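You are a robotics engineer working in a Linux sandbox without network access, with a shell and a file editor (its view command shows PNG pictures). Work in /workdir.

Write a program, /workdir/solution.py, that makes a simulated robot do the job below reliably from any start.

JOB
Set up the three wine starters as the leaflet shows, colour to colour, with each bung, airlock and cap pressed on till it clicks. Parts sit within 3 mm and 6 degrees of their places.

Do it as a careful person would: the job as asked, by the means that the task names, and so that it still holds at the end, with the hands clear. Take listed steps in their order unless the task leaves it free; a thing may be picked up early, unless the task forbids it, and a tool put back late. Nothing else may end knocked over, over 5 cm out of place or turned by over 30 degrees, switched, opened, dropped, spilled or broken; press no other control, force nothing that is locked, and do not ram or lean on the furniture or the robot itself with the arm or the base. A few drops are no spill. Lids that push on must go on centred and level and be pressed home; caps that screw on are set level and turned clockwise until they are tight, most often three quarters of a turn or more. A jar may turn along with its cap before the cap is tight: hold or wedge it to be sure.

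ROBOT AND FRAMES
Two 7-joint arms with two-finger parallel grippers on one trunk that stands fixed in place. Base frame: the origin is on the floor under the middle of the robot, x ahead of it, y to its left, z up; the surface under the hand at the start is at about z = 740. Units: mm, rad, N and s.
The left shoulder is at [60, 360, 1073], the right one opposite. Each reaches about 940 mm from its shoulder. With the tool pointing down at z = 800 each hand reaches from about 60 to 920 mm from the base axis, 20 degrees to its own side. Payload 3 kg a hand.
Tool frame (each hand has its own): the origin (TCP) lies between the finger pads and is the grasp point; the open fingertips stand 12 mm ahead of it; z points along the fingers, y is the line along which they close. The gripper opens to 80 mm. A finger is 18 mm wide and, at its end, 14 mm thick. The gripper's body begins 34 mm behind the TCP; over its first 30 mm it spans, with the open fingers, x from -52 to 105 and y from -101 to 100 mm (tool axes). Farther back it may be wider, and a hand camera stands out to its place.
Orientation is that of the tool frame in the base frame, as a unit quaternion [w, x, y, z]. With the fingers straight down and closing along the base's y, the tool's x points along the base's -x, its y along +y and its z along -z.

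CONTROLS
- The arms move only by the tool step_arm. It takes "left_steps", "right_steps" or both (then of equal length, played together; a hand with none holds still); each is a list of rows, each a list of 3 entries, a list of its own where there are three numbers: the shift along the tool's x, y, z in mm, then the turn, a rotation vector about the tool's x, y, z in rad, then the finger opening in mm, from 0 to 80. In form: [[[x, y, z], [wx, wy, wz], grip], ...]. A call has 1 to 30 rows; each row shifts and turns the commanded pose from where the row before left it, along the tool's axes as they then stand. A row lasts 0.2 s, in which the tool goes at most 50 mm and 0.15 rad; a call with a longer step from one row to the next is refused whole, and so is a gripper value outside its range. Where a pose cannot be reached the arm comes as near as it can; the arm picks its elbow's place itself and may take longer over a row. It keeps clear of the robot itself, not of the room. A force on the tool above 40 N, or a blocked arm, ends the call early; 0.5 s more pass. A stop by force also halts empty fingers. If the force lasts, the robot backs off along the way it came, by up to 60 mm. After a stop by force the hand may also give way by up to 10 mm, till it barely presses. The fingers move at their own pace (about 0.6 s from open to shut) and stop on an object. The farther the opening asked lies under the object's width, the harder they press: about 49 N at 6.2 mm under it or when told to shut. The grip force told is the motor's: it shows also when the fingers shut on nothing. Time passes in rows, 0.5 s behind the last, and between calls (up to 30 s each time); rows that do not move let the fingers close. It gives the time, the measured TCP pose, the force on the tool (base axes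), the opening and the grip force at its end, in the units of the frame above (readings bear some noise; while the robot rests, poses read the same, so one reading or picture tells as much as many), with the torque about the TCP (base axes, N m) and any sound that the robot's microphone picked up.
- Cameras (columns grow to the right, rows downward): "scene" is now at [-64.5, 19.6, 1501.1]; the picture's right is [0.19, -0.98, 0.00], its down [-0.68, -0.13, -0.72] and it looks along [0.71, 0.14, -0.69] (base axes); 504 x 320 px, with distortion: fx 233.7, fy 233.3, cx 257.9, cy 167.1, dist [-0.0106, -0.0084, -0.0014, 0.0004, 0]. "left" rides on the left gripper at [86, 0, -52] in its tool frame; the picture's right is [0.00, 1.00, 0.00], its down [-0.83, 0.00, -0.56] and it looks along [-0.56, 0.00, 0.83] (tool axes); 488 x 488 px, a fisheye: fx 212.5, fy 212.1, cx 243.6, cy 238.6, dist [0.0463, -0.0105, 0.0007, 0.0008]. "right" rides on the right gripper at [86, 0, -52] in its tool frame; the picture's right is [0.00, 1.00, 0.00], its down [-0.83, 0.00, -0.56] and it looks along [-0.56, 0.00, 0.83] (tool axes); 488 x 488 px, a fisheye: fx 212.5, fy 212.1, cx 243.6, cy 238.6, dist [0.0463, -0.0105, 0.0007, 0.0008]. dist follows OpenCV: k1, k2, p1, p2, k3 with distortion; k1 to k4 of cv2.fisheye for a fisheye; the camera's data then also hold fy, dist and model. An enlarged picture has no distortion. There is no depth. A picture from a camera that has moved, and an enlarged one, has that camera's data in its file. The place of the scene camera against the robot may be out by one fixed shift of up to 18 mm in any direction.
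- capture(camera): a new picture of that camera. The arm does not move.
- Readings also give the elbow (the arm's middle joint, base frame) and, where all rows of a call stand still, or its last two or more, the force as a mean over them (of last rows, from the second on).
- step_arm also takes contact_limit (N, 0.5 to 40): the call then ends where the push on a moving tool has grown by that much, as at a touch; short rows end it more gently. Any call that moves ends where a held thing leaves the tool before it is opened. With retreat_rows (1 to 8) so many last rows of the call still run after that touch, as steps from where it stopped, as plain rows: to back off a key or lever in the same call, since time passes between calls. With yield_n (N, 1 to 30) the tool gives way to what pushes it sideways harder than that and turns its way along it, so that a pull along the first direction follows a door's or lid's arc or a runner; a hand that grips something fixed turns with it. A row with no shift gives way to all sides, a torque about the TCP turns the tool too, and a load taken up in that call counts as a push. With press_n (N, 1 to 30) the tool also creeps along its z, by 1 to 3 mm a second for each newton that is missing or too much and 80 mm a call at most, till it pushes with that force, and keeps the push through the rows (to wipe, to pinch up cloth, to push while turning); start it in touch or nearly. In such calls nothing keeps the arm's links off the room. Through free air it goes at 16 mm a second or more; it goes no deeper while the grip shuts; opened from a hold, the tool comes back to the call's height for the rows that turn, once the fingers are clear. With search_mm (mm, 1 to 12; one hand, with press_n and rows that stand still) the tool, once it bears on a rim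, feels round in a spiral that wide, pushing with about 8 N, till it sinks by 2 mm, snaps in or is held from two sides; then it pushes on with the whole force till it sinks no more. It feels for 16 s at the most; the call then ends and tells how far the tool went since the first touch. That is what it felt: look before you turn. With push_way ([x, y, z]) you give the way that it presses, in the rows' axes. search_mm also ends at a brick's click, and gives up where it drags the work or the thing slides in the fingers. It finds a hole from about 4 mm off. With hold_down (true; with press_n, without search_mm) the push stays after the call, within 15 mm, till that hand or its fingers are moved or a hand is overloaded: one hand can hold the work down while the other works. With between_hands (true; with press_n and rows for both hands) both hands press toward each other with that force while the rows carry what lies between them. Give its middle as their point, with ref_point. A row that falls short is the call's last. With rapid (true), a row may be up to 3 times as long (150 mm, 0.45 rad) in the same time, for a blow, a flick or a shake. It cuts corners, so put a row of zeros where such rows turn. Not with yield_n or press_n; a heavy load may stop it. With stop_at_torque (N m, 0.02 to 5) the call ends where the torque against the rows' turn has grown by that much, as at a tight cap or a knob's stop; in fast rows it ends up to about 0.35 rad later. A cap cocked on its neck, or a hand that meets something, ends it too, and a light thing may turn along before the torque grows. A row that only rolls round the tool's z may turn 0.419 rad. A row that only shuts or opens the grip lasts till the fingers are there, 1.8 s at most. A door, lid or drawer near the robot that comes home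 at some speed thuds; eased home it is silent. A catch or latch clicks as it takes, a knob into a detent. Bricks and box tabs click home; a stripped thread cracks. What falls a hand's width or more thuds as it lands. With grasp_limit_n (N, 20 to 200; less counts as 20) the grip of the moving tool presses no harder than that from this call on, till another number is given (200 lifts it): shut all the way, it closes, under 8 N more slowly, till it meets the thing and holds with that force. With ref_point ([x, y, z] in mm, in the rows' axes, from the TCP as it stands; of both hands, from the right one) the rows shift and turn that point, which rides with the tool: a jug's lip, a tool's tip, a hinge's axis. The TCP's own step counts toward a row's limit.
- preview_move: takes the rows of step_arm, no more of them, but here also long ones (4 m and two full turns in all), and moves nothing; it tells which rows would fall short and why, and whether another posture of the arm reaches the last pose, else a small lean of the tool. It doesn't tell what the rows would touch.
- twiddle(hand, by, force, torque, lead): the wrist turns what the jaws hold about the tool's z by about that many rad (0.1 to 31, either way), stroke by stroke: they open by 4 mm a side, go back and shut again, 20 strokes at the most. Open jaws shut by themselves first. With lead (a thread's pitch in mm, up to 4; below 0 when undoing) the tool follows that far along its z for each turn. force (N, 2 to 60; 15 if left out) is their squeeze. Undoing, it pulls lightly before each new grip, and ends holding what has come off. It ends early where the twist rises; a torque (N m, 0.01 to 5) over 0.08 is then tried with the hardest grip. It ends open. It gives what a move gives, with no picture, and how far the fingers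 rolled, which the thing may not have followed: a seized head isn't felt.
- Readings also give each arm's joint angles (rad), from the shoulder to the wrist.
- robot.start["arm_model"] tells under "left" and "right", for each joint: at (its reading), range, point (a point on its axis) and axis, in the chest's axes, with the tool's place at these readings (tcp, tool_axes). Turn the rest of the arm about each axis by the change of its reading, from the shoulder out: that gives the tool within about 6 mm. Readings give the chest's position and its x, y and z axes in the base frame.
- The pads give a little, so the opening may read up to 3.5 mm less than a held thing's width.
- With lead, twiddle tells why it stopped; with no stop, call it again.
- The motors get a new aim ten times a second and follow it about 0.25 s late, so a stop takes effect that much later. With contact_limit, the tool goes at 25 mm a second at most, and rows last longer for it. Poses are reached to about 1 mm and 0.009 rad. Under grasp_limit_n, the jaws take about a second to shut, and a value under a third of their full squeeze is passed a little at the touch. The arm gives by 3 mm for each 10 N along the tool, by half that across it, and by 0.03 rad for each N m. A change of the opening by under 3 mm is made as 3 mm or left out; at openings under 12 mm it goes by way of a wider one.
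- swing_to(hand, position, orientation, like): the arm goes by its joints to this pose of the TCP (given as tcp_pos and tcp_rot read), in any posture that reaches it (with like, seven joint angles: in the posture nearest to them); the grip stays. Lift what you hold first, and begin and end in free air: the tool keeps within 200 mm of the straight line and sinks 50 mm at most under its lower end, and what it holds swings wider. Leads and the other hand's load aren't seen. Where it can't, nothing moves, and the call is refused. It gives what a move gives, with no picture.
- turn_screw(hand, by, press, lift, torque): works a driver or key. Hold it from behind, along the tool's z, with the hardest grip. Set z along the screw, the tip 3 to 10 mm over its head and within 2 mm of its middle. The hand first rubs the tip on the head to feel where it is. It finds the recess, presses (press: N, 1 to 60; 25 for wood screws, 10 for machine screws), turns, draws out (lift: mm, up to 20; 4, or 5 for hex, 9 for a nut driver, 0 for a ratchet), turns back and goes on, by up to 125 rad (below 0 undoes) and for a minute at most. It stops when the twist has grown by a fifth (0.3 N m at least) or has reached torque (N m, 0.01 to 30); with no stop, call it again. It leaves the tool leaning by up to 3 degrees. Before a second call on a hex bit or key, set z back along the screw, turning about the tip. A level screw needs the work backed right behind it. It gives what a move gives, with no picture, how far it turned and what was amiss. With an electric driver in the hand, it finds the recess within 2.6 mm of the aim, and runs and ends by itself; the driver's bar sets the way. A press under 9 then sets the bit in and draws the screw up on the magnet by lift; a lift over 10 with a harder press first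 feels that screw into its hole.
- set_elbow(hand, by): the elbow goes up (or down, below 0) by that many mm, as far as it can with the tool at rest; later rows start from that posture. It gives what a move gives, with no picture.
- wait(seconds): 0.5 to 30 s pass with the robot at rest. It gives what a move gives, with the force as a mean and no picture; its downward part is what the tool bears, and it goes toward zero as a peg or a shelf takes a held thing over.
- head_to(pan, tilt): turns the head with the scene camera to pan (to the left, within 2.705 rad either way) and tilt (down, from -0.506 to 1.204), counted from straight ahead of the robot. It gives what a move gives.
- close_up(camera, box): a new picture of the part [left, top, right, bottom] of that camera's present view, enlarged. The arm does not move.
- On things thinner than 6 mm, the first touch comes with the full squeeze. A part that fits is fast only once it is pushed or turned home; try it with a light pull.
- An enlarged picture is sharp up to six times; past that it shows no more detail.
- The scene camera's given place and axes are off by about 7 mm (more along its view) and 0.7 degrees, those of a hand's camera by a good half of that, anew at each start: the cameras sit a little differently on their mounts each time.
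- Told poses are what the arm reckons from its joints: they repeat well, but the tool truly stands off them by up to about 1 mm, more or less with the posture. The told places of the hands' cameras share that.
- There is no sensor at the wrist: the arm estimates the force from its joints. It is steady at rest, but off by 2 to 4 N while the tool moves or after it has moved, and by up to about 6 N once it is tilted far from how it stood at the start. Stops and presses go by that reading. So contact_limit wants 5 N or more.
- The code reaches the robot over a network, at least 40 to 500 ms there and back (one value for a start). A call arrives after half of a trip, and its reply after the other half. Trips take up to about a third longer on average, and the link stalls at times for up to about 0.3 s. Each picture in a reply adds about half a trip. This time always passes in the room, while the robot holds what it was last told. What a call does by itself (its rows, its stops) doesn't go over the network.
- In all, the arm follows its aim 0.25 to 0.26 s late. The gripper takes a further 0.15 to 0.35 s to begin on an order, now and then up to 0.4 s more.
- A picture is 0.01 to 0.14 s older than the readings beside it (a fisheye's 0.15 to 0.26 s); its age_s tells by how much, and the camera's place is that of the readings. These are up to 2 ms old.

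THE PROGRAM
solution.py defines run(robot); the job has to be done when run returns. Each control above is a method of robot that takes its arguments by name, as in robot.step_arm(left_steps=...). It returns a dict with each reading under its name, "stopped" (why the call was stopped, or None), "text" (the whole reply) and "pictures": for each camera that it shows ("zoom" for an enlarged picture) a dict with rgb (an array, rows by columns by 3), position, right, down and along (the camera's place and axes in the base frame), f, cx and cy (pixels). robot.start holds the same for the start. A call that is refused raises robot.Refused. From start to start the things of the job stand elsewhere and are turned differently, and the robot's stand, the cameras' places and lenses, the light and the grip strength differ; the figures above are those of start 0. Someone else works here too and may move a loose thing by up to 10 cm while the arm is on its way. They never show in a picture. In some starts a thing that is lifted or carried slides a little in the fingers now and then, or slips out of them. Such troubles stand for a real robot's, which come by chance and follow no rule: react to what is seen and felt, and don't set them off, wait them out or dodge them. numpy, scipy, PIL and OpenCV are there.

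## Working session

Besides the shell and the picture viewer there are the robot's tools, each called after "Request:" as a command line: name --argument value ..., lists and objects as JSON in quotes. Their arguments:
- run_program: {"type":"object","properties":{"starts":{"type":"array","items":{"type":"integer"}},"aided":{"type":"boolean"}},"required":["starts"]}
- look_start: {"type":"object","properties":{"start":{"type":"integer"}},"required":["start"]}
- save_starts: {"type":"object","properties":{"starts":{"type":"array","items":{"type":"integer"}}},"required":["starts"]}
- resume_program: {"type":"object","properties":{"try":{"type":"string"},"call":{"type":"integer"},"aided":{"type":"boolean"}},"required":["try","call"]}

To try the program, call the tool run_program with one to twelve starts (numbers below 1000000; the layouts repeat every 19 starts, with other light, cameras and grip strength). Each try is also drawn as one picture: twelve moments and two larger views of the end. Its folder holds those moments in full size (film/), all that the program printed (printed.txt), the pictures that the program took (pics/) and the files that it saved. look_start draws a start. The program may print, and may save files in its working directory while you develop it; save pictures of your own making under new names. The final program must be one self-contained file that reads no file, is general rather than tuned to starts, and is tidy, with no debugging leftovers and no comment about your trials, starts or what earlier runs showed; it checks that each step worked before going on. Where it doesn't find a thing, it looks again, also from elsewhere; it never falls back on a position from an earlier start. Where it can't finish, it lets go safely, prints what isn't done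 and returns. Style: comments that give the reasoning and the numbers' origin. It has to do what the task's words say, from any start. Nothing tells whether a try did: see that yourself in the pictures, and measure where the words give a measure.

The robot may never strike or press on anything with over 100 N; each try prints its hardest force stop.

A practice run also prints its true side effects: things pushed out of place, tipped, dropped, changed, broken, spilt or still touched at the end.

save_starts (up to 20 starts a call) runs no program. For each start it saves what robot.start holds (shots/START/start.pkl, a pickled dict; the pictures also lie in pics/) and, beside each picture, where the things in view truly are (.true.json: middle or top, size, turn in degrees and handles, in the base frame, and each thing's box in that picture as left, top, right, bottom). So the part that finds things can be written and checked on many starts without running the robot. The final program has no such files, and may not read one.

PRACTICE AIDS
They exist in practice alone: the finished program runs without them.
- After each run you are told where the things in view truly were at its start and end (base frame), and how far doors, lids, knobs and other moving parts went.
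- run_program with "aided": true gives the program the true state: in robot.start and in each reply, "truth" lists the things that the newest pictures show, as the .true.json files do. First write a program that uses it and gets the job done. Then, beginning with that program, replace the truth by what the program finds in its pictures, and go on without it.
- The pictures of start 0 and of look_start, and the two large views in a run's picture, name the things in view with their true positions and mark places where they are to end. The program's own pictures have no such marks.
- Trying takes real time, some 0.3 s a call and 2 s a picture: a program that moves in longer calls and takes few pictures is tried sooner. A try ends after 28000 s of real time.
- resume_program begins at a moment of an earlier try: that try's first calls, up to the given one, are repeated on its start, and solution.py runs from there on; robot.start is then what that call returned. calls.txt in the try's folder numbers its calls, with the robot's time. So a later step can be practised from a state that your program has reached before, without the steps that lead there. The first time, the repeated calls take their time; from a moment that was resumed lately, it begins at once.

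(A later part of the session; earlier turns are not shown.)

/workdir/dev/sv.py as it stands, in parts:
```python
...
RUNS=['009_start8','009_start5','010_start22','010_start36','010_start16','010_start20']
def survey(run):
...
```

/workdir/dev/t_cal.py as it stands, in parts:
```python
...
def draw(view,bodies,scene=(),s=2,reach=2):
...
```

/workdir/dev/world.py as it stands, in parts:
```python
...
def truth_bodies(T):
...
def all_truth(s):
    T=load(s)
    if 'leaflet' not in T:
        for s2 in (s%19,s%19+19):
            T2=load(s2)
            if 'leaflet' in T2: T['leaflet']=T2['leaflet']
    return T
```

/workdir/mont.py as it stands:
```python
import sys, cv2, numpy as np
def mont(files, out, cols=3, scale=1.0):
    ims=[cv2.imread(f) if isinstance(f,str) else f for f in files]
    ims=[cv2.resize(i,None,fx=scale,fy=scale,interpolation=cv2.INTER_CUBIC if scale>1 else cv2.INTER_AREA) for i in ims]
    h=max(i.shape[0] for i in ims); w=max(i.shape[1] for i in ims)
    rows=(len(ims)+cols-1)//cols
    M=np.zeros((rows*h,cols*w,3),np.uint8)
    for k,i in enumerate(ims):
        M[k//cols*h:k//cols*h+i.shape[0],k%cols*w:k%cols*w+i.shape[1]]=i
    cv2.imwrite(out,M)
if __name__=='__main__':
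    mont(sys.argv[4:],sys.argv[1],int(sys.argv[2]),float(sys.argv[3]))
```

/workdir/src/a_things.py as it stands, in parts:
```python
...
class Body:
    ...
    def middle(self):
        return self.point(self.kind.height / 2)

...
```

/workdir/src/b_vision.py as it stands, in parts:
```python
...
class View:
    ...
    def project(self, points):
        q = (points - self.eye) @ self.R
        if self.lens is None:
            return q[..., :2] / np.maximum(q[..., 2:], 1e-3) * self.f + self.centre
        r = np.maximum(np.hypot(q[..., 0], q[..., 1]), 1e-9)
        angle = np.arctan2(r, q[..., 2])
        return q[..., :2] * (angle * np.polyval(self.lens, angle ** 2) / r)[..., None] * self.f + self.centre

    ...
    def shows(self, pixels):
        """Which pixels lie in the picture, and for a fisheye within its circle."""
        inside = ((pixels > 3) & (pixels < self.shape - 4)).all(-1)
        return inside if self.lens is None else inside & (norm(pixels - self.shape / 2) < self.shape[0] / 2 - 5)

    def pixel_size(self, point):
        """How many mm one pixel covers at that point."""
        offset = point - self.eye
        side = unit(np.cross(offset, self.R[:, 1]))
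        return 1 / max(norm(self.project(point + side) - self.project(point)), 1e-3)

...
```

```bash
cd /workdir && cat src/c_plan.py src/d_arm.py
```

```text
# ----------------------------------------------------------------------------- where a hand can go

class Relief:
    """Height maps of things, in cells of 1 mm.

    Nothing overhangs in them, so a hand that is clear at a pose is also clear on its way straight down to it.
    """
    CORNER, CELLS = np.array([-100, -1100]), np.array([1400, 2200])

    def __init__(self, things):
        self.pieces = sorted((piece for thing in things for piece in thing.pieces()), key=lambda c: c[:, 2].max())
        self.maps = {}

    def cells(self, points):
        return np.clip(points[..., :2] - self.CORNER + 0.5, 0, self.CELLS - 1).astype(np.int32)

    def height(self, points, margin):
        """The top of the highest thing within margin of each point's plumb line."""
        if margin not in self.maps:
            grid = self.maps[margin] = np.full(self.CELLS[::-1], TABLE, np.float32)
            for piece in self.pieces:
                hull, top = cv2.convexHull(self.cells(piece)), float(piece[:, 2].max())
                cv2.fillConvexPoly(grid, hull, top)
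                cv2.polylines(grid, [hull], True, top, 2 * margin)
        cells = self.cells(points)
        return self.maps[margin][cells[..., 1], cells[..., 0]]


def carried(points, p, R):
    """Points given in the tool frame, for each of several poses."""
    return np.float32(points) @ np.float32(R).swapaxes(-1, -2) + np.float32(p)[:, None]


class Linkage:
    """An arm's joints, to judge which poses it reaches in its usual posture, with the elbow up."""
    FREE = [0, 1, 3, 4, 5, 6]      # the third joint swings the elbow sideways, and is left at 0
    HIGH = 1035.0                  # TCP height at which any part passes over finished starters

    def __init__(self, start, side):
        model = {key: np.array(value, float) for key, value in start["arm_model"][side].items()}
        origin, chest = np.array(start["chest position"], float), np.array(start["chest axes"], float)
        self.at, self.range = model["at"], model["range"]
        self.points, self.axes = origin + model["point"] @ chest, unit(model["axis"] @ chest)
        self.tool = origin + model["tcp"] @ chest, model["tool_axes"] @ chest
        self.shoulder, self.side, self.sense = self.points[0], np.sign(self.points[0, 1]), np.sign(self.axes[0, 2])

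    def forward(self, q):
        """For rows of joint angles: a point on each joint's axis, the axes, and the tool's pose."""
        R, t, points, axes = np.tile(np.eye(3), (len(q), 1, 1)), np.zeros((len(q), 3)), [], []
        for j in range(7):
            points.append(R @ self.points[j] + t)
            axes.append(R @ self.axes[j])
            R = R @ rot(np.outer(q[:, j] - self.at[j], self.axes[j]))
            t = points[-1] - R @ self.points[j]
        return np.stack(points, 1), np.stack(axes, 1), R @ self.tool[0] + t, R @ self.tool[1].T

    def bearing(self, p):
        return np.arctan2(p[..., 1] - self.shoulder[1], p[..., 0] - self.shoulder[0])

    def yaw(self, p, R):
        """The tool's turn about the vertical, counted within the range that the last joint allows there."""
        yaw = np.arctan2(-R[..., 1, 0] - R[..., 0, 1], R[..., 1, 1] - R[..., 0, 0])
        middle = self.bearing(p) - self.sense * self.range[6].mean()
        return middle + wrap(yaw - middle)

    def solve(self, p, R):
        """Joint angles for poses, by damped Newton steps; also the joints' places and whether the poses were met."""
        q = np.tile([0, 0.4, 0, 1.6, 0, 1.1, 0], (len(p), 1))
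        q[:, 0] = self.sense * self.bearing(p)
        q[:, 6] = q[:, 0] - self.sense * self.yaw(p, R)
        for _ in range(11):
            points, axes, tcp, tool = self.forward(q)
            miss = np.c_[(p - tcp) / 300, rotvec(R @ tool.swapaxes(1, 2))]      # 300 mm count like 1 rad
            slopes = np.concatenate([np.cross(axes, (tcp[:, None] - points) / 300), axes], -1)[:, self.FREE]
            step = np.linalg.solve(slopes @ slopes.swapaxes(1, 2) + 0.003 * np.eye(6), slopes @ miss[..., None])[..., 0]
            q[:, self.FREE] += step * np.minimum(1, 0.5 / (norm(step) + 1e-9))[:, None]
        return q, points, norm(miss) < 0.01

    def strain(self, p, R, relief):
        """A cost for the posture at each pose, endless where it is out of reach or the forearm meets something.

        The arm is stretched where the fourth joint nears 0.47, and its wrist may flip where the sixth nears 0.
        """
        q, points, met = self.solve(p, R)
        room = np.minimum(q - self.range[:, 0], self.range[:, 1] - q).min(1)
        forearm = points[:, 4:5] + np.array([0, 0.3, 0.6])[:, None] * (points[:, 3:4] - points[:, 4:5])
        clear = (forearm[..., 2] - 65 > relief.height(forearm, 70)).all(1)
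        clear &= np.minimum(self.side * p[:, 1], self.side * points[:, 4, 1]) > -320      # of the other arm, parked
        cost = (np.maximum(0.9 - q[:, 3], 0) * 4 + np.maximum(0.5 - q[:, 5], 0) * 6
                + np.maximum(np.abs(q[:, 4]) - 1.0, 0) * 3 + np.maximum(0.5 - room, 0))
        fine = met & clear & (room > 0.15) & (q[:, 3] > 0.6) & (q[:, 5] > 0.1) & (np.abs(q[:, 4]) < 1.7)
        return np.where(fine, cost, np.inf)

    def cost(self, p, R, opening, relief):
        """A cost for going down to each pose from high above. It grows with tilt, nearness to things and strain."""
        cost = 1.5 * np.arccos(np.clip(-R[:, 2, 2], -1, 1)) ** 2
        spread = np.multiply.outer(opening / 2, np.sign(FINGER_POINTS) * [0, 1, 0])
        fingers, hand = carried(FINGER_POINTS + spread, p, R), carried(HAND_POINTS, p, R)
        # Things are known to 1 or 2 mm; the fingers have to go close, the rest of the hand should not.
        for margin, price in ((1, np.inf), (3, 1.5), (6, 0.4)):
            cost[(fingers[..., 2] < relief.height(fingers, margin) + 1).any(1)] += price
        for margin, price in ((3, np.inf), (6, 2.5), (12, 0.8), (20, 0.3)):
            cost[(hand[..., 2] < relief.height(hand, margin) + margin).any(1)] += price
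        for place in (p, np.c_[p[:, :2], np.maximum(p[:, 2], self.HIGH)]):
            left = np.isfinite(cost)
            if left.any():
                cost[left] += self.strain(place[left], R[left], relief)
        return cost


# ----------------------------------------------------------------------------- how to hold a part

SLANTS = np.radians(np.arange(-180, 180, 5))      # from the part's axis to the fingers, about the closing line
SPINS = np.radians(np.arange(0, 360, 10))         # round the part's axis
MOST_TILT = np.radians(56)                        # beyond it the wrist comes down among the things
SPARE = 10.0                                      # how much wider than a part the fingers open


@dataclass
class Grip:
    """A way to hold a part, whatever the spin round its axis."""
    turn: np.ndarray         # the tool's axes in the part's frame
    height: float            # where along the part's axis the TCP is
    width: float
    back: float = 0.0        # how far short of that axis it stays

    def pose(self, body, spin):
        R = body.R @ frame(spin) @ self.turn
        return body.point(self.height) - self.back * R[:, 2], R


def grips_for(body):
    """Grips across each band, as deep as the pads' corners (12 ahead, 9 aside) can go with 2 mm to spare."""
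    depths = 12 * np.abs(np.cos(SLANTS)) + 9 * np.abs(np.sin(SLANTS)) + 2
    grips = [Grip(turn, high - depth if body.lean > 2.4 else low + depth, width)
             for low, high, width in body.kind.bands for turn, depth in zip(tool_axes(0, SLANTS), depths)]
    if body.kind is THERMOMETER:      # where something stands close beside it: by the dial's faces, above the stem
        low, high, width = body.kind.bands[0]
        grips += [Grip(rot([side * np.pi / 2, 0, 0]), (low + high) / 2, high - low, width / 2) for side in (-1, 1)]
    return grips


def rate_grips(linkage, bodies, grips, relief):
    """For each of bodies and each of grips: the cost of holding it so with the best spin, and that spin."""
    turns, heights, widths, backs = (np.array([getattr(grip, name) for grip in grips])
                                     for name in ("turn", "height", "width", "back"))
    turns = frame(SPINS) @ turns[:, None]
    axes, ends = np.array([body.R for body in bodies]), np.array([body.p for body in bodies])
    rises = np.einsum("bi,gsij->bgsj", axes[:, 2], turns)      # how much each tool axis points up
    level = (np.abs(rises[..., 1]) < 0.05) | (backs > 0)[:, None]
    usable = np.argwhere(level & (rises[..., 2] < -np.cos(MOST_TILT)))
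    cost = np.full(level.shape, np.inf)
    for first in range(0, len(usable), 2000):
        b, g, s = usable[first:first + 2000].T
        R = axes[b] @ turns[g, s]
        p = ends[b] + heights[g, None] * axes[b, :, 2] - backs[g, None] * R[:, :, 2]
        cost[b, g, s] = linkage.cost(p, R, widths[g] + SPARE, relief)
    return cost.min(-1), SPINS[cost.argmin(-1)]


@dataclass
class Move:
    """One arm takes a part with one grip and sets it down at a place."""
    cost: float
    arm: object
    grip: Grip
    take_spin: float
    put_spin: float
    place: Body


def cheapest_moves(arms, parts, places, around_parts, around_places):
    """The cheapest move to each of places, or from each of parts; one of the two lists holds a single body."""
    best = [Move(np.inf, *[None] * 5)] * max(len(parts), len(places))
    single, relief = (parts, around_parts) if len(parts) == 1 else (places, around_places)
    for arm in arms:
        grips = grips_for(parts[0])
        costs, spins = rate_grips(arm.linkage, single, grips, relief)
        usable = np.isfinite(costs[0])
        if not usable.any():
            continue
        grips, ends = [grip for grip, ok in zip(grips, usable) if ok], [(costs[:, usable], spins[:, usable])]
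        if single is parts:
            ends.append(rate_grips(arm.linkage, places, grips, around_places))
        else:
            ends.insert(0, rate_grips(arm.linkage, parts, grips, around_parts))
        take, take_spins, put, put_spins = np.broadcast_arrays(*ends[0], *ends[1])
        total = take + put + (0 if arm.busy else 0.3)      # changing arms takes time
        total = total + [0.5 * (grip.back > 0) for grip in grips]
        for n, g in enumerate(total.argmin(1)):
            if total[n, g] < best[n].cost:
                best[n] = Move(total[n, g], arm, grips[g], take_spins[n, g], put_spins[n, g], places[n % len(places)])
    return best


def resting_places(part, relief, table):
    """Ways in which the part could lie or stand at a few roomy spots, well within the table and the arms' reach."""
    grid = table_grid(CELL)[::10, ::10][cv2.erode(np.uint8(table), np.ones((41, 41)))[::10, ::10] > 0]
    grid = grid[(np.abs(grid[:, 0] - 560) < 170) & (np.abs(grid[:, 1]) < 500)]
    room = sum(relief.height(grid, margin) == TABLE for margin in (50, 90, 130))
    score, spots = np.where(room > 0, room - norm(grid - part.p) / 600, -np.inf), []
    while len(spots) < 5 and np.isfinite(score.max()):
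        spots.append(grid[score.argmax()])
        score[norm(grid - spots[-1]) < 130] = -np.inf
    return [Body(part.kind, part.colour, spot + UP * part.kind.rest_height(lean), frame(yaw, lean))
            for spot in spots for lean in part.kind.leans if lean < 2.4
            for yaw in (SPINS[::3] if lean else [0.0])]


def plan_move(arms, part, goal, around_part, around_goal, table):
    """The move to the goal or, where no one grip serves well at both ends, to a place at which to grip anew."""
    direct, = cheapest_moves(arms, [part], [goal], around_part, around_goal)
    places = resting_places(part, around_part, table) if direct.cost > 5 else []
    if not places:
        return direct
    detours = cheapest_moves(arms, [part], places, around_part, around_part)
    for detour, onward in zip(detours, cheapest_moves(arms, places, [goal], around_part, around_goal)):
        detour.cost += min(onward.cost, 20) + 1.5      # where no move leads on, a further detour may
    return min(direct, *detours, key=lambda move: move.cost)


def plan_views(arms, spot, relief):
    """An arm and two poses from which its camera sees a spot from near, from two sides, past whatever stands there."""
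    plans = []
    for arm in arms:
        inward = unit(at_height(arm.linkage.shoulder - spot, 0))
        places = np.array([spot + back * inward + height * UP for back in (0, 60, 130) for height in (150, 210, 290)])
        p, R = places.repeat(len(SPINS), 0), np.tile(tool_axes(SPINS), (len(places), 1, 1))
        sight = p + R @ arm.camera[0] - spot
        line = spot + 10 * UP + np.linspace(0.05, 1, 40)[:, None, None] * sight
        cost = (arm.linkage.cost(p, R, np.full(len(p), 80.0), relief) + norm(sight) / 80 + (0 if arm.busy else 1)
                + 4 * (line[..., 2] < relief.height(line, 8)).any(0)
                + 20 * ((unit(-sight) * (R @ arm.camera[1][:, 2])).sum(1) < 0.85))
        apart = norm(unit(sight)[:, None] - unit(sight))
        pairs = cost[:, None] + cost + 12 * np.maximum(0.5 - apart, 0)
        best = np.unravel_index(pairs.argmin(), pairs.shape)
        plans.append((pairs[best], arm, [(p[k], R[k]) for k in best]))
    cost, arm, poses = min(plans, key=lambda plan: plan[0])
    return arm, poses if np.isfinite(cost) else []


# ----------------------------------------------------------------------------- moving an arm

class Arm:
    """One arm with its gripper and its camera."""
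    STEP, TURN = 48.0, 0.14      # a little under what one row may do
    TOUCH = 6.0                  # N; the force reading strays by up to 4 N while the arm moves

    def __init__(self, robot, side):
        self.robot, self.side = robot, side
        self.linkage = Linkage(robot.start, side)
        self.busy, self.load, self.opening, self.clicked = False, None, 80.0, False
        self.note(robot.start)
        self.gain, self.mount = np.ones(3), np.zeros(6)
        picture = robot.start["pictures"][side]
        eye, axes = camera_pose(picture)
        self.camera = (eye - self.p) @ self.R, self.R.T @ axes      # in the tool frame
        self.gain = white_balance(self.view(picture))

    def note(self, reply):
        """Takes the readings from a reply."""
        w, x, y, z = reply[f"{self.side}_tcp_rot"]
        self.is_at(np.array(reply[f"{self.side}_tcp_pos"], float), Rotation.from_quat([x, y, z, w]).as_matrix())
        self.width, self.joints = reply[f"{self.side}_grip_width"], reply[f"{self.side}_joint angles"]
        self.clicked |= any(word in str(reply.get("heard")) for word in ("snap", "click"))
        return reply

    def is_at(self, p, R):
        self.p, self.R = p, R
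        if self.load:
            part, offset, turn = self.load
            part.p, part.R = p + R @ offset, R @ turn

    def hold(self, part):
        """From now on the part moves with the hand, as it lies to it now."""
        self.load = part, (part.p - self.p) @ self.R, self.R.T @ part.R

    def view(self, picture):
        """Makes a view of a new picture, which also tells where the hand has come to rest."""
        eye, axes = camera_pose(picture)
        R = axes @ self.camera[1].T
        self.is_at(eye - R @ self.camera[0], R)
        return View(picture, self.gain, self.mount, (self.p, self.R), self.width)

    def look(self):
        return self.view(self.robot.capture(camera=self.side)["pictures"][self.side])

    def look_closely(self, wide, points):
        """An enlarged picture of the points, chosen in the wide view. It is sharp up to six times."""
        pixels = wide.project(points)
        half = np.clip(np.ptp(pixels, axis=0).max() * 0.6 + 8, wide.shape[0] / 12, wide.shape[0] / 2 - 1)
        middle = np.clip((pixels.min(0) + pixels.max(0)) / 2, half, wide.shape - half)
        box = [int(v) for v in (*(middle - half), *(middle + half))]
        return self.view(self.robot.close_up(camera=self.side, box=box)["pictures"]["zoom"])

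    def way(self, start, end, step):
        """Poses from start to end, a row apart and eased at both ends, so that no corner is cut.

        The tool turns about the vertical the way that the last joint allows and tilts evenly;
        what is upright in the fingers at both ends stays so.
        """
        yaws = [self.linkage.yaw(*pose) for pose in (start, end)]
        tilts = [rotvec(tool_axes(yaw).T @ R) for yaw, (_, R) in zip(yaws, (start, end))]
        size = max(norm(end[0] - start[0]) / step, (abs(yaws[1] - yaws[0]) + norm(tilts[1] - tilts[0])) / self.TURN)
        count = 1 if size < 0.3 else int(np.ceil(size)) + 2
        shares = np.cumsum([min(k + 1, count - k, 3) for k in range(count)])
        shares = shares / shares[-1]
        return (start[0] + np.outer(shares, end[0] - start[0]),
                tool_axes(yaws[0] + shares * (yaws[1] - yaws[0])) @ rot(tilts[0] + np.outer(shares, tilts[1] - tilts[0])))

    def rows(self, poses, step):
        rows, (p, R) = [], (self.p, self.R)
        for pose in poses:
            for next_p, next_R in zip(*self.way((p, R), pose, step)):
                rows.append([((next_p - p) @ R).tolist(), rotvec(R.T @ next_R).tolist(), self.opening])
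                p, R = next_p, next_R
        return rows

    def play(self, rows, **options):
        """Plays rows until one of them is stopped, and gives the replies."""
        replies = []
        for first in range(0, len(rows), 30):
            replies.append(self.note(self.robot.step_arm(**{f"{self.side}_steps": rows[first:first + 30]}, **options)))
            if replies[-1]["stopped"]:
                break
        return replies

    def still(self):
        return [[0, 0, 0], [0, 0, 0], self.opening]

    def go(self, *poses):
        """Through free air. A last row at rest lets the hand settle, since pictures are a little old."""
        stopped = self.play(self.rows(poses, self.STEP) + [self.still()])[-1]["stopped"]
        if stopped or norm(self.p - poses[-1][0]) > 10:
            raise Trouble(f"the {self.side} hand did not get there: {stopped or 'out of reach'}")

    def rise(self, by):
        self.go((self.p + by * UP, self.R))

    def feel(self, p, R, limit=TOUCH, step=4.0):
        """Goes slowly to a pose, but stops where the push has grown by limit, and then eases off by itself."""
        self.play(self.rows([(p, R)], step), contact_limit=limit)

    def lower(self, p, R):
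        """Feels its way down to a pose and tells whether it got there. One stop may be the reading's doing."""
        for _ in range(2):
            self.feel(p, R)
            if self.p[2] - p[2] < 1.5:
                return True
        return False

    def set_fingers(self, opening):
        self.opening = float(opening)
        self.play([self.still()])

    def grips(self, grip):
        """Whether the shut fingers stand as far apart as the grip is wide; the pads give up to 3.5 mm."""
        return max(grip.width - 5, 1.2) < self.width < grip.width + 3

    def let_go(self, opening):
        self.load = None
        self.set_fingers(opening)

    def pose_for(self, place):
        """The pose that brings the load to a place, with the least turn."""
        part = self.load[0]
        turn = rot(unit(np.cross(part.axis, place.axis)) * np.arccos(np.clip(part.axis @ place.axis, -1, 1)))
        return place.p + turn @ (self.p - part.p), turn @ self.R

    def travel(self, p, R, things):
        """Up, across and down to a pose, with the hand and its load 20 mm above all parts and whatever else is there."""
        points = [HAND_POINTS, FINGER_POINTS + np.sign(FINGER_POINTS) * [0, self.opening / 2, 0]]
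        if self.load:
            points.append((self.load[0].skin() - self.p) @ self.R)
        places, turns = self.way((self.p, self.R), (p, R), 15.0)
        points = carried(np.vstack(points), np.vstack([self.p, places]) * [1, 1, 0], np.vstack([self.R[None], turns]))
        highest = max([TABLE + BOTTLE.height] + [t.skin()[:, 2].max() for t in things if isinstance(t, Body)])
        z = (np.maximum(Relief(things).height(points, 15), highest) + 20 - points[..., 2]).max()
        self.go((at_height(self.p, max(self.p[2], z)), self.R), (at_height(p, max(p[2], z)), R))
        self.go((p, R))
```

```bash
cd /workdir && cat src/e_job.py; cat dev/sv.py dev/world.py dev/io_.py; cat dev/t_cal.py | head -60
```

```text
# ----------------------------------------------------------------------------- the job

class Job:
    HOVER = 45.0                      # over a part, to look at it before taking it
    PRESSES = (24.0, 30.0, 35.0)      # N, tried in turn; the arm itself gives up at 40
    TRIES = 8                         # moves for one part, detours and mishaps included

    def __init__(self, robot):
        self.robot = robot
        self.arms = [Arm(robot, side) for side in ("left", "right")]
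        self.parts = {}               # by kind and colour, each where it was last seen
        self.home, self.lost = [], []
        self.block = self.drainer = self.leaflet = self.table = None

    def things(self, *but):
        things = [*self.block.things(), self.drainer, self.leaflet, *self.parts.values()] if self.block else []
        return [thing for thing in things if thing is not None and thing not in but]

    def stack(self, part):
        """What carries the part when it is home, from the block upward."""
        if part.kind is THERMOMETER:
            return [self.block.pocket]
        return [self.block.rings[part.colour]] + [self.parts[k, part.colour] for k in STACK[:STACK.index(part.kind)]]

    def goal(self, part):
        return Body(part.kind, part.colour, at_height(self.stack(part)[-1].p, TABLE + part.kind.seat))

    # ------------------------------------------------------------------------- the two arms

    def park(self, arm):
        """High and out at its own side, where the other arm does not come."""
        arm.travel(np.array([400, arm.linkage.side * 560, 1080]), tool_axes(0), self.things())
        arm.busy = False

    def use(self, arm):
        for other in self.arms:
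            if other.busy and other is not arm:
                self.park(other)
        arm.busy = True

    # ------------------------------------------------------------------------- finding things

    def tour(self, places):
        """Views by each arm from (x, y to its own side, yaw), from higher than anything on the table."""
        views = {arm: [] for arm in self.arms}
        for arm in self.arms:
            self.use(arm)
            for x, y, yaw in places:
                side = arm.linkage.side
                arm.travel(np.array([x, side * y, 1080]), tool_axes(side * yaw), self.things())
                views[arm].append(arm.look())
        return views

    def calibrate(self, arm, block):
        """Finds how the camera sits on the hand, from views of the rings at three yaws and two heights.

        The hand stays over the bottles, which are 120 high, and short of where the leaflet can be.
        """
        side, shoulder = arm.linkage.side, at_height(arm.linkage.shoulder, 0)
        reach = np.array([np.clip(block.p[0], 400, 620), block.p[1], 0]) - shoulder
        over = shoulder + reach * min(1, 680 / norm(reach))
        self.use(arm)
        views = []
        for p, yaw in (((680, side * 250, 1080), -2.0), (over + 1010 * UP, -2.6), (over + 940 * UP, -1.0),
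                       (over + 1010 * UP, 0.6)):
            arm.go((np.array(p, float), tool_axes(side * yaw)))
            views.append(arm.look())
        share, _, arm.mount = fit_block(block, views, [], calibrate=True)
        if share < 0.5:
            raise Trouble("the rings of the warming block do not show clearly")
        return views

    def survey(self):
        """Calibrates both cameras and finds everything; where something is missing, it looks again from elsewhere."""
        views = {arm: [arm.view(self.robot.start["pictures"][arm.side])] for arm in self.arms}
        for arm in self.arms:
            arm.go((at_height(arm.p, 1080), arm.R))
            self.park(arm)
            views[arm].append(arm.look())
        for places in ([(500, 150, 0.0)], [(650, 0, -1.5), (400, 300, -1.5)], None):
            block = find_block(sum(views.values(), []))
            if block or not places:
                break
            views = self.tour(places)
        if not block:
            raise Trouble("the warming block was not found")
        for arm in self.arms:
            views[arm] += self.calibrate(arm, block)
            for view in views[arm]:
                view.remount(arm.mount)
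        views = sum(views.values(), [])
        for places in ([(600, 400, 0.0), (650, 50, 0.0)], [(400, 100, -1.5), (700, 450, -2.5)], None):
            try:
                return self.take_stock(block, views)
            except Trouble:
                if not places:
                    raise
                views += sum(self.tour(places).values(), [])

    def take_stock(self, block, views):
        """The plainest parts come first, so that their colour is not taken for that of a fainter one."""
        parts, scene = [], block.things()
        for kind, least in ((BUNG, 0.55), (CAP, 0.6), (BOTTLE, 0.25)):
            for colour in COLOURS:
                found = candidates(Body(kind, colour, (0, 0, TABLE + kind.found_at)), views, scene + parts)
                if not found or found[0][0] < least:
                    raise Trouble(f"the {colour} {kind.name} was not found")
                fit_resting(found[0][1], views, scene + parts)
                parts.append(found[0][1])
        airlocks = find_airlocks(parts[:3], views, scene + parts)
        if not airlocks:
            raise Trouble("the airlocks were not found")
        drainer = draining_block(parts[:3], airlocks)
        parts += airlocks
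        card = find_leaflet(views, scene + parts + [drainer], beyond=block.p[0])
        if not card:
            raise Trouble("the leaflet was not found")
        self.block, self.drainer, self.leaflet = block, drainer, card
        self.parts = {(part.kind, part.colour): part for part in parts}
        self.table = find_table(views, self.things())
        # From afar the thermometer is only a hint. It is looked at closely when its turn comes.
        thermometer = Body(THERMOMETER, None, (0, 0, 0), frame(0.0, np.pi))
        thermometer.p = likeliest_spot(thermometer, views, self.things(), self.table, []) + THERMOMETER.height * UP
        self.parts[THERMOMETER, None] = thermometer
        self.lost.append(thermometer)

    def locate(self, part):
        """Finds a part anew: where it last was, then at the likeliest spots round there, then all over the table."""
        scene, spot, tried, views = self.things(part), part.point(part.kind.bulk), [], []
        for attempt in range(8):
            spot = at_height(spot, Relief([self.block.plate, self.drainer]).height(spot, 1))
            arm, poses = plan_views(self.arms, spot, Relief(scene))
            close = []
            for pose in poses:
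                self.use(arm)
                arm.travel(*pose, self.things())
                views.append(arm.look())
                close.append(arm.look_closely(views[-1], Body(part.kind, None, spot).middle + 1.2 * (
                    part.size + 15) * np.vstack([np.eye(3), -np.eye(3)])))
            if close:
                body = recognise(part, spot, close, scene)
                if is_there(body, close, scene):
                    part.p, part.R = body.p, body.R
                    self.lost.remove(part)
                    return
            tried.append(spot)
            if attempt == 3 or not views:
                views += sum(self.tour([(450, 400, 0.0), (700, 350, -2.0), (600, 0, -1.0)]).values(), [])
            spot = likeliest_spot(part, views, scene, self.table, tried)
        raise Trouble(f"the {part} was not found again")

    def find_block_again(self, view):
        """Measures the block in a view, since the told poses stray by a millimetre from one posture to the next."""
        if fit_block(self.block, [view], self.things(), shift=5.0)[0] < 0.4:
            block = find_block([view])
            if block:
                self.block.place(block.p, block.yaw)
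            if fit_block(self.block, [view], self.things(*self.home))[0] < 0.3:
                raise Trouble("the warming block does not show where it was")
        for part in self.home:
            part.p = at_height(self.stack(part)[0].p, part.p[2])

    # ------------------------------------------------------------------------- taking a part

    def take(self, part, move):
        arm, scene, planned = move.arm, self.things(part), part.copy()
        self.use(arm)
        arm.opening = move.grip.width + SPARE
        p, R = move.grip.pose(part, move.take_spin)
        arm.travel(p + self.HOVER * UP, R, self.things())
        close = [arm.look_closely(arm.look(), part.skin())]
        fit_resting(part, close, scene)
        if not is_there(part, close, scene):
            self.lost.append(part)
            raise Trouble(f"the {part} is not where it was")
        if norm(part.skin() - planned.skin()).max() > 8:
            raise Trouble(f"the {part} has shifted")
        p, R = move.grip.pose(part, move.take_spin)
        arm.go((at_height(p, arm.p[2]), R))
        if not arm.lower(p, R):
            raise Trouble(f"the fingers met something on their way to the {part}")
        seen = part.copy()
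        wide = [arm.look()]
        fit_resting(seen, wide, scene)
        if norm(seen.middle - part.middle) > 5 or not is_there(seen, wide, scene):
            self.lost.append(part)
            raise Trouble(f"the {part} is not between the fingers")
        arm.set_fingers(0)
        if not arm.grips(move.grip):
            self.lost.append(part)
            raise Trouble(f"the fingers closed to {arm.width} mm on the {part}")
        across = arm.R[:, 1]      # the pads centre it
        part.p = part.p - across * (across @ (part.point(move.grip.height) - arm.p))
        arm.hold(part)

    # ------------------------------------------------------------------------- setting it down

    def aim(self, part, move, at_home):
        """Looks at the part in the fingers, where it may have slid, and at its place; brings it straight over that."""
        arm, scene, under = move.arm, self.things(part), self.stack(part)[-2:]
        for _ in range(3):
            if not arm.grips(move.grip):
                raise Trouble(f"the {part} has slipped out")
            wide = arm.look()
            close = [arm.look_closely(wide, np.vstack([part.skin(), under[-1].skin() if at_home else part.p]))]
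            fit([part], close, scene, (3, 0.5, 3), (0.02, 0.05, 0), arm.R, arm.p, reaches=(10, 6, 3, 1.5, 1.2))
            if not is_there(part, close, scene):
                raise Trouble(f"the {part} does not show in the fingers")
            arm.hold(part)
            if at_home:
                self.find_block_again(wide)
                if part.kind is not BOTTLE:
                    fit(under, close, self.things(), (1.5, 1.5, 0), reaches=(3, 2, 1.2))
                move.place = self.goal(part)
            p, R = arm.pose_for(move.place)
            p = p + self.lift(part, at_home) * UP
            small = norm(p - arm.p) < 4 and norm(rotvec(arm.R.T @ R)) < 0.05
            arm.go((p, R))
            if small:
                return

    @staticmethod
    def lift(part, at_home):
        """How far over its place a part is held for aiming; the airlock would hide the bung's hole from nearer."""
        return (part.kind.entry + (30 if part.kind is AIRLOCK else 20)) if at_home else 35

    def lower_into(self, arm, part, place):
        """Down till it touches. Tells whether that is at its place, give or take the errors of the heights."""
        p, R = arm.pose_for(place)
        for limit in (arm.TOUCH, arm.TOUCH, 10.0):
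            arm.feel(p - 5 * UP, R, limit)
            if part.p[2] - place.p[2] < 4:
                return True
        return False

    def press(self, arm):
        """Pushes down, harder each time, till a click is heard. The arm gives 0.7 mm for each newton."""
        for force in self.PRESSES:
            if not arm.clicked:
                arm.feel(arm.p - (0.75 * force + 4) * UP, arm.R, force, step=2.0)
        return arm.clicked

    def put(self, part, move, at_home):
        arm = move.arm
        p, R = move.grip.pose(move.place, move.put_spin)
        arm.travel(p + self.lift(part, at_home) * UP, R, self.things(part))
        for _ in range(3):
            self.aim(part, move, at_home)
            arm.clicked = False
            if self.lower_into(arm, part, move.place):
                if not at_home or part.kind not in CLICKING or self.press(arm):
                    break
            arm.rise(move.place.p[2] + self.lift(part, at_home) - part.p[2])
        else:
            raise Trouble(f"the {part} did not go into its place")
        arm.let_go(move.grip.width + SPARE)
        part.p, part.R = move.place.p.copy(), move.place.R
        arm.rise(self.HOVER)
        if at_home:
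            close = [arm.look_closely(arm.look(), part.skin())]
            seen = part.copy()
            fit_resting(seen, close, self.things(part), reaches=(3, 2, 1.2))
            if norm(seen.p - part.p) > 4 or not is_there(seen, close, self.things(part)):
                self.lost.append(part)
                raise Trouble(f"the {part} did not stay in its place")
            self.home.append(part)

    def recover(self, part, move, origin):
        """Frees the hand after a mishap: a part still held goes back where it came from."""
        arm = move.arm
        if arm.load and arm.grips(move.grip):
            p, R = move.grip.pose(origin, move.take_spin)
            arm.travel(p + self.HOVER * UP, R, self.things(part))
            arm.go((at_height(arm.pose_for(origin)[0], arm.p[2]), arm.pose_for(origin)[1]))
            self.lower_into(arm, part, origin)
            arm.let_go(move.grip.width + SPARE)
            part.p, part.R = origin.p, origin.R
        elif arm.load or arm.opening == 0:
            arm.let_go(move.grip.width + SPARE)
            part.p, part.R = at_height(part.p, TABLE), np.eye(3)
            if part not in self.lost:
                self.lost.append(part)

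    # ------------------------------------------------------------------------- the steps

    def plan(self, part):
        around_goal = self.things(part, *self.stack(part)[1:])
        return plan_move(self.arms, part, self.goal(part), Relief(self.things(part)), Relief(around_goal), self.table)

    def install(self, part):
        for _ in range(self.TRIES):
            if part in self.lost:
                self.locate(part)
            move, origin = self.plan(part), None
            if not np.isfinite(move.cost):
                raise Trouble(f"no grip reaches the {part}")
            try:
                self.take(part, move)
                origin = part.copy()
                self.put(part, move, at_home=norm(move.place.p - self.goal(part).p) < 1)
            except Trouble as trouble:
                print(f"Trying again: {trouble}.")
                self.recover(part, move, origin)
            if part in self.home:
                return
        raise Trouble(f"the {part} could not be put in place")

    def do(self):
        self.survey()
        for kind in STACK:
            for colour in COLOURS:
                self.install(self.parts[kind, colour])
        self.install(self.parts[THERMOMETER, None])

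    def finish(self):
        for arm in self.arms:
            if arm.busy:
                self.park(arm)


def run(robot):
    job = Job(robot)
    try:
        job.do()
        print("The three starters and the thermometer are set up.")
    except (Trouble, robot.Refused) as trouble:
        print(f"Stopped: {trouble}.")
        print("Not done:", ", ".join(str(part) for part in job.parts.values() if part not in job.home) or "everything")
    job.finish()
import sys,os; sys.path[:0]=['dev','.']
exec(open('dev/t_cal.py').read().split("if __name__")[0]); exec(open('src/c_plan.py').read()+open('dev/world.py').read())
from mont import mont
np.set_printoptions(linewidth=200,precision=2,suppress=True)
RUNS=['009_start8','009_start5','010_start22','010_start36','010_start16','010_start20']
def survey(run):
    d=f'runs/{run}/pics/'; fs=sorted(os.path.basename(f)[:-4] for f in glob.glob(d+'*.png') if 'scene' not in f)
    cache=f'/tmp/cal_{run}.pkl'; V={}
    g={s:white_balance(mk(loadpic(d+'000_'+s))) for s in ('left','right')}
    for f in fs: V[f]=mk(loadpic(d+f),g['left' if 'left' in f else 'right'])
    L=[V[f] for f in fs if 'left' in f]; R=[V[f] for f in fs if 'right' in f]; Z=[V[f] for f in fs if 'zoom' in f]
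    if not os.path.exists(cache):
        blk=find_block(L[:2]+R[:2]); ms=[]
        for W in (L[2:6],R[2:6]): ms.append(fit_block(blk,W,[],calibrate=True)[2])
        pickle.dump((ms,blk.p,blk.yaw),open(cache,'wb'))
    ms,p,yaw=pickle.load(open(cache,'rb'))
    for v in L: v.remount(ms[0])
    for v in R+Z: v.remount(ms[1])
    T=all_truth(int(run.split('start')[1]))
    return L[:6]+R[:6],R[6:],Z,WarmingBlock(p,yaw),T
import sys,pickle,json,glob,time; sys.path[:0]=['dev','.']
from truth import load
NAMES={'damson':'red','elderflower':'yellow','bilberry':'blue'}
def truth_bodies(T):
    parts={}; other={}
    for n,t in T.items():
        c=np.array(t['centre'],float); w=n.split(); col=NAMES.get(w[0],w[0]); yaw=np.radians(t['yaw'])
        kind={'bottle':BOTTLE,'bung':BUNG,'airlock':AIRLOCK,'cap':CAP,'thermometer':THERMOMETER}.get(w[-1])
        if kind:
            b=Body(kind,None if kind is THERMOMETER else col,c,frame(yaw,np.radians(t['tilt']))); b.p=c-b.axis*kind.height/2; parts[kind.name,b.colour]=b
        elif n=='bottle warming block':
            other['block']=WarmingBlock(at_height(c,764)-20*frame(yaw)[:,0],yaw)
        elif n=='draining block': other['drainer']=Box(c,(100,50,20),frame(yaw))
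        elif n=='leaflet': other['leaflet']=leaflet(c-96*frame(yaw+np.pi/2)[:,0],yaw+np.pi/2)
    return parts,other
def all_truth(s):
    T=load(s)
    if 'leaflet' not in T:
        for s2 in (s%19,s%19+19):
            T2=load(s2)
            if 'leaflet' in T2: T['leaflet']=T2['leaflet']
    return T
import json, cv2, numpy as np, glob
def loadpic(path):
    path=path.replace('.png','').replace('.json','')
    d=json.load(open(path+'.json'))
    for k in ('position','right','down','along','dist'):
        if k in d: d[k]=np.array(d[k],float)
    d['rgb']=cv2.imread(path+'.png')[:,:,::-1].copy()
    return d
import sys; sys.path[:0]=['dev','.']
exec(open('src/a_things.py').read()+open('src/b_vision.py').read())
from io_ import *
import time
MC=np.array([[0,1,0],[-.8272,0,-.562],[-.562,0,.8272]]).T
def mk(pic,gain=np.ones(3),mount=np.zeros(6),opening=80):
    Rc=np.array([pic['right'],pic['down'],pic['along']]).T; R=Rc@MC.T
    return View(pic,gain,mount,(pic['position']-R@[86,0,-52],R),opening)
def draw(view,bodies,scene=(),s=2,reach=2):
    im=cv2.resize(np.clip(view.rgb[:,:,::-1],0,255).astype(np.uint8),None,fx=s,fy=s,interpolation=cv2.INTER_CUBIC)
    for b in bodies:
        P,N=outline(b,view,[t for t in (*bodies,*scene) if t is not b])
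        if not len(P): continue
        q,ok=find_edges(view,P,N,b.colour,reach)
        for i,u in enumerate(view.project(P)):
            cv2.circle(im,(int((u[0]+.5)*s*4-2),int((u[1]+.5)*s*4-2)),4,(0,255,0) if ok[i] else (255,0,255),-1,shift=2)
    return im
if __name__=='__main__':
    d='runs/006_start0/pics/'
    g=white_balance(mk(loadpic(d+'000_left'))); print(g)
    t=time.time(); blk=find_block([mk(loadpic(d+'000_left'),g),mk(loadpic(d+'000_right'),white_balance(mk(loadpic(d+'000_right'))))]); print(blk.p,np.degrees(blk.yaw),time.time()-t)
    for name,fs in (('zoom',['%03d_zoom'%i for i in (14,17,21,24)]),('zoom3',['%03d_zoom'%i for i in (14,17,21)]),('zoom6',['%03d_zoom'%i for i in (14,17,21,24,28,29)]),('fish',['%03d_left'%i for i in (13,16,20,23)]),('fish3',['%03d_left'%i for i in (0,13,16,20)])):
        b=WarmingBlock(blk.p,blk.yaw); V=[mk(loadpic(d+f),g) for f in fs]; t=time.time()
        sh,n,m=fit_block(b,V,[],calibrate=True); print(name,round(sh,2),n,m[:3].round(2),m[3:].round(4),b.p.round(2),np.degrees(b.yaw).round(2),round(time.time()-t,1))
```

```bash
cd /workdir && cat > dev/t_w.py <<'E'
exec(open('dev/sv.py').read())
for s in range(19):
    T=all_truth(s); P,O=truth_bodies(T)
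    ys=[b.middle[1] for b in P.values()]; xs=[b.middle[0] for b in P.values()]
    print(s,'leaf',np.array(T['leaflet']['centre'])[:2].round(),'yaw',round(T['leaflet']['yaw']),'block',O['block'].p[:2].round(),round(np.degrees(O['block'].yaw)),'y',round(min(ys)),round(max(ys)),'x',round(min(xs)),round(max(xs)),len(P))
E
python3 dev/t_w.py
```

```text
Traceback (most recent call last):
  File "/workdir/dev/t_w.py", line 5, in <module>
    print(s,'leaf',np.array(T['leaflet']['centre'])[:2].round(),'yaw',round(T['leaflet']['yaw']),'block',O['block'].p[:2].round(),round(np.degrees(O['block'].yaw)),'y',round(min(ys)),round(max(ys)),'x',round(min(xs)),round(max(xs)),len(P))
                            ~^^^^^^^^^^^
KeyError: 'leaflet'
```

```bash
cd /workdir && cat > dev/t_w.py <<'E'
exec(open('dev/sv.py').read())
for s in range(19):
    T=all_truth(s); P,O=truth_bodies(T)
    ys=[b.middle[1] for b in P.values()]; xs=[b.middle[0] for b in P.values()]
    L=T.get('leaflet',{'centre':[0,0],'yaw':0})
    print(s,'leaf',np.array(L['centre'])[:2].round(),'yaw',round(L['yaw']),'block',O['block'].p[:2].round(),round(np.degrees(O['block'].yaw)),'y',round(min(ys)),round(max(ys)),'x',round(min(xs)),round(max(xs)),len(P))
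E
python3 dev/t_w.py; ls runs
```

```text
0 leaf [0 0] yaw 0 block [620. 154.] -93 y -184 487 x 551 839 13
1 leaf [0 0] yaw 0 block [486.  63.] 7 y -358 384 x 449 774 13
2 leaf [885.  70.] yaw -96 block [427.  74.] 96 y -173 497 x 352 805 13
3 leaf [911.  75.] yaw -82 block [483.  77.] 133 y -224 588 x 392 759 13
4 leaf [0 0] yaw 0 block [523. 226.] 89 y -167 642 x 370 711 13
5 leaf [874.  72.] yaw -89 block [482. 130.] 85 y -252 470 x 439 727 13
6 leaf [947. 139.] yaw -88 block [575.  75.] -8 y -247 507 x 455 786 13
7 leaf [864. 227.] yaw -86 block [606.  57.] -177 y -211 505 x 370 694 13
8 leaf [0 0] yaw 0 block [637. 220.] 157 y -108 582 x 377 782 13
9 leaf [896. -25.] yaw -83 block [586.  45.] -149 y -358 543 x 405 714 13
10 leaf [0 0] yaw 0 block [559.  14.] -97 y -364 330 x 311 711 13
11 leaf [0 0] yaw 0 block [690.  36.] 149 y -337 493 x 516 786 13
12 leaf [0 0] yaw 0 block [474.   8.] 9 y -225 402 x 350 802 13
13 leaf [861.  62.] yaw -95 block [561.  44.] 171 y -305 426 x 412 679 13
14 leaf [0 0] yaw 0 block [529. -97.] -87 y -317 512 x 528 847 13
15 leaf [885.  76.] yaw -92 block [559.  -3.] -91 y -373 418 x 444 758 13
16 leaf [ 950. -200.] yaw -95 block [568.  18.] -3 y -550 326 x 503 825 13
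17 leaf [918.  26.] yaw -93 block [445.  70.] -172 y -288 453 x 390 722 13
18 leaf [885. 101.] yaw -98 block [562.  89.] -75 y -303 459 x 334 729 13
002_start0
003_start3
004_start8
005_start0
006_start0
007_start0
009_start5
009_start8
010_start16
010_start20
010_start22
010_start36
```

```bash
cd /workdir && python3 mont.py /tmp/m.png 3 1 shots/16/pics/000_scene.png shots/14/pics/000_scene.png shots/10/pics/000_scene.png shots/15/pics/000_scene.png shots/4/pics/000_scene.png shots/35/pics/000_scene.png; ls shots/16/pics
```

```text
000_left.json
000_left.png
000_left.true.json
000_right.json
000_right.png
000_right.true.json
000_scene.json
000_scene.png
000_scene.true.json
```

View /tmp/m.png

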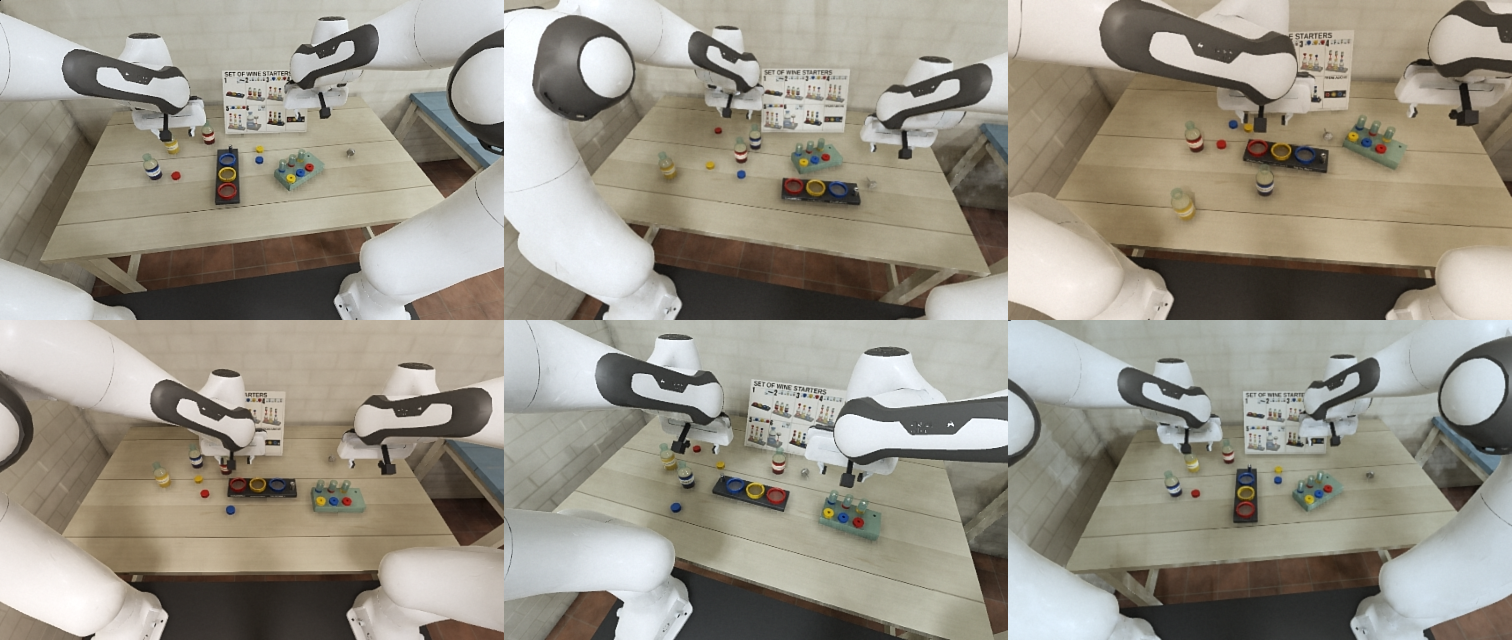

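```bash
cd /workdir && cat > dev/t_p.py <<'E'
exec(open('dev/sv.py').read())
ims=[]
for run in RUNS:
    V,X,Z,blk,T=survey(run)
    P,O=truth_bodies(T); scene=[b for b in P.values()]+[O['drainer']]
    # crop near pocket in 4 nearest views
    vs=sorted([v for v in V if v.shows(v.project(blk.pocket.middle))],key=lambda v:v.pixel_size(blk.pocket.middle))[:3]
    for v in vs:
        u=v.project(blk.pocket.middle); s=5
        im=draw(v,[blk.pocket],[blk.plate]+list(blk.rings.values()),s=s)
        c=((u+.5)*s).astype(int); im=cv2.copyMakeBorder(im,130,130,130,130,cv2.BORDER_CONSTANT)
        ims.append(im[c[1]:c[1]+260,c[0]:c[0]+260])
cv2.imwrite('/tmp/m.png',np.vstack([np.hstack(ims[i:i+6]) for i in range(0,18,6)]))
E
python3 dev/t_p.py
```

```text
(no output)
```

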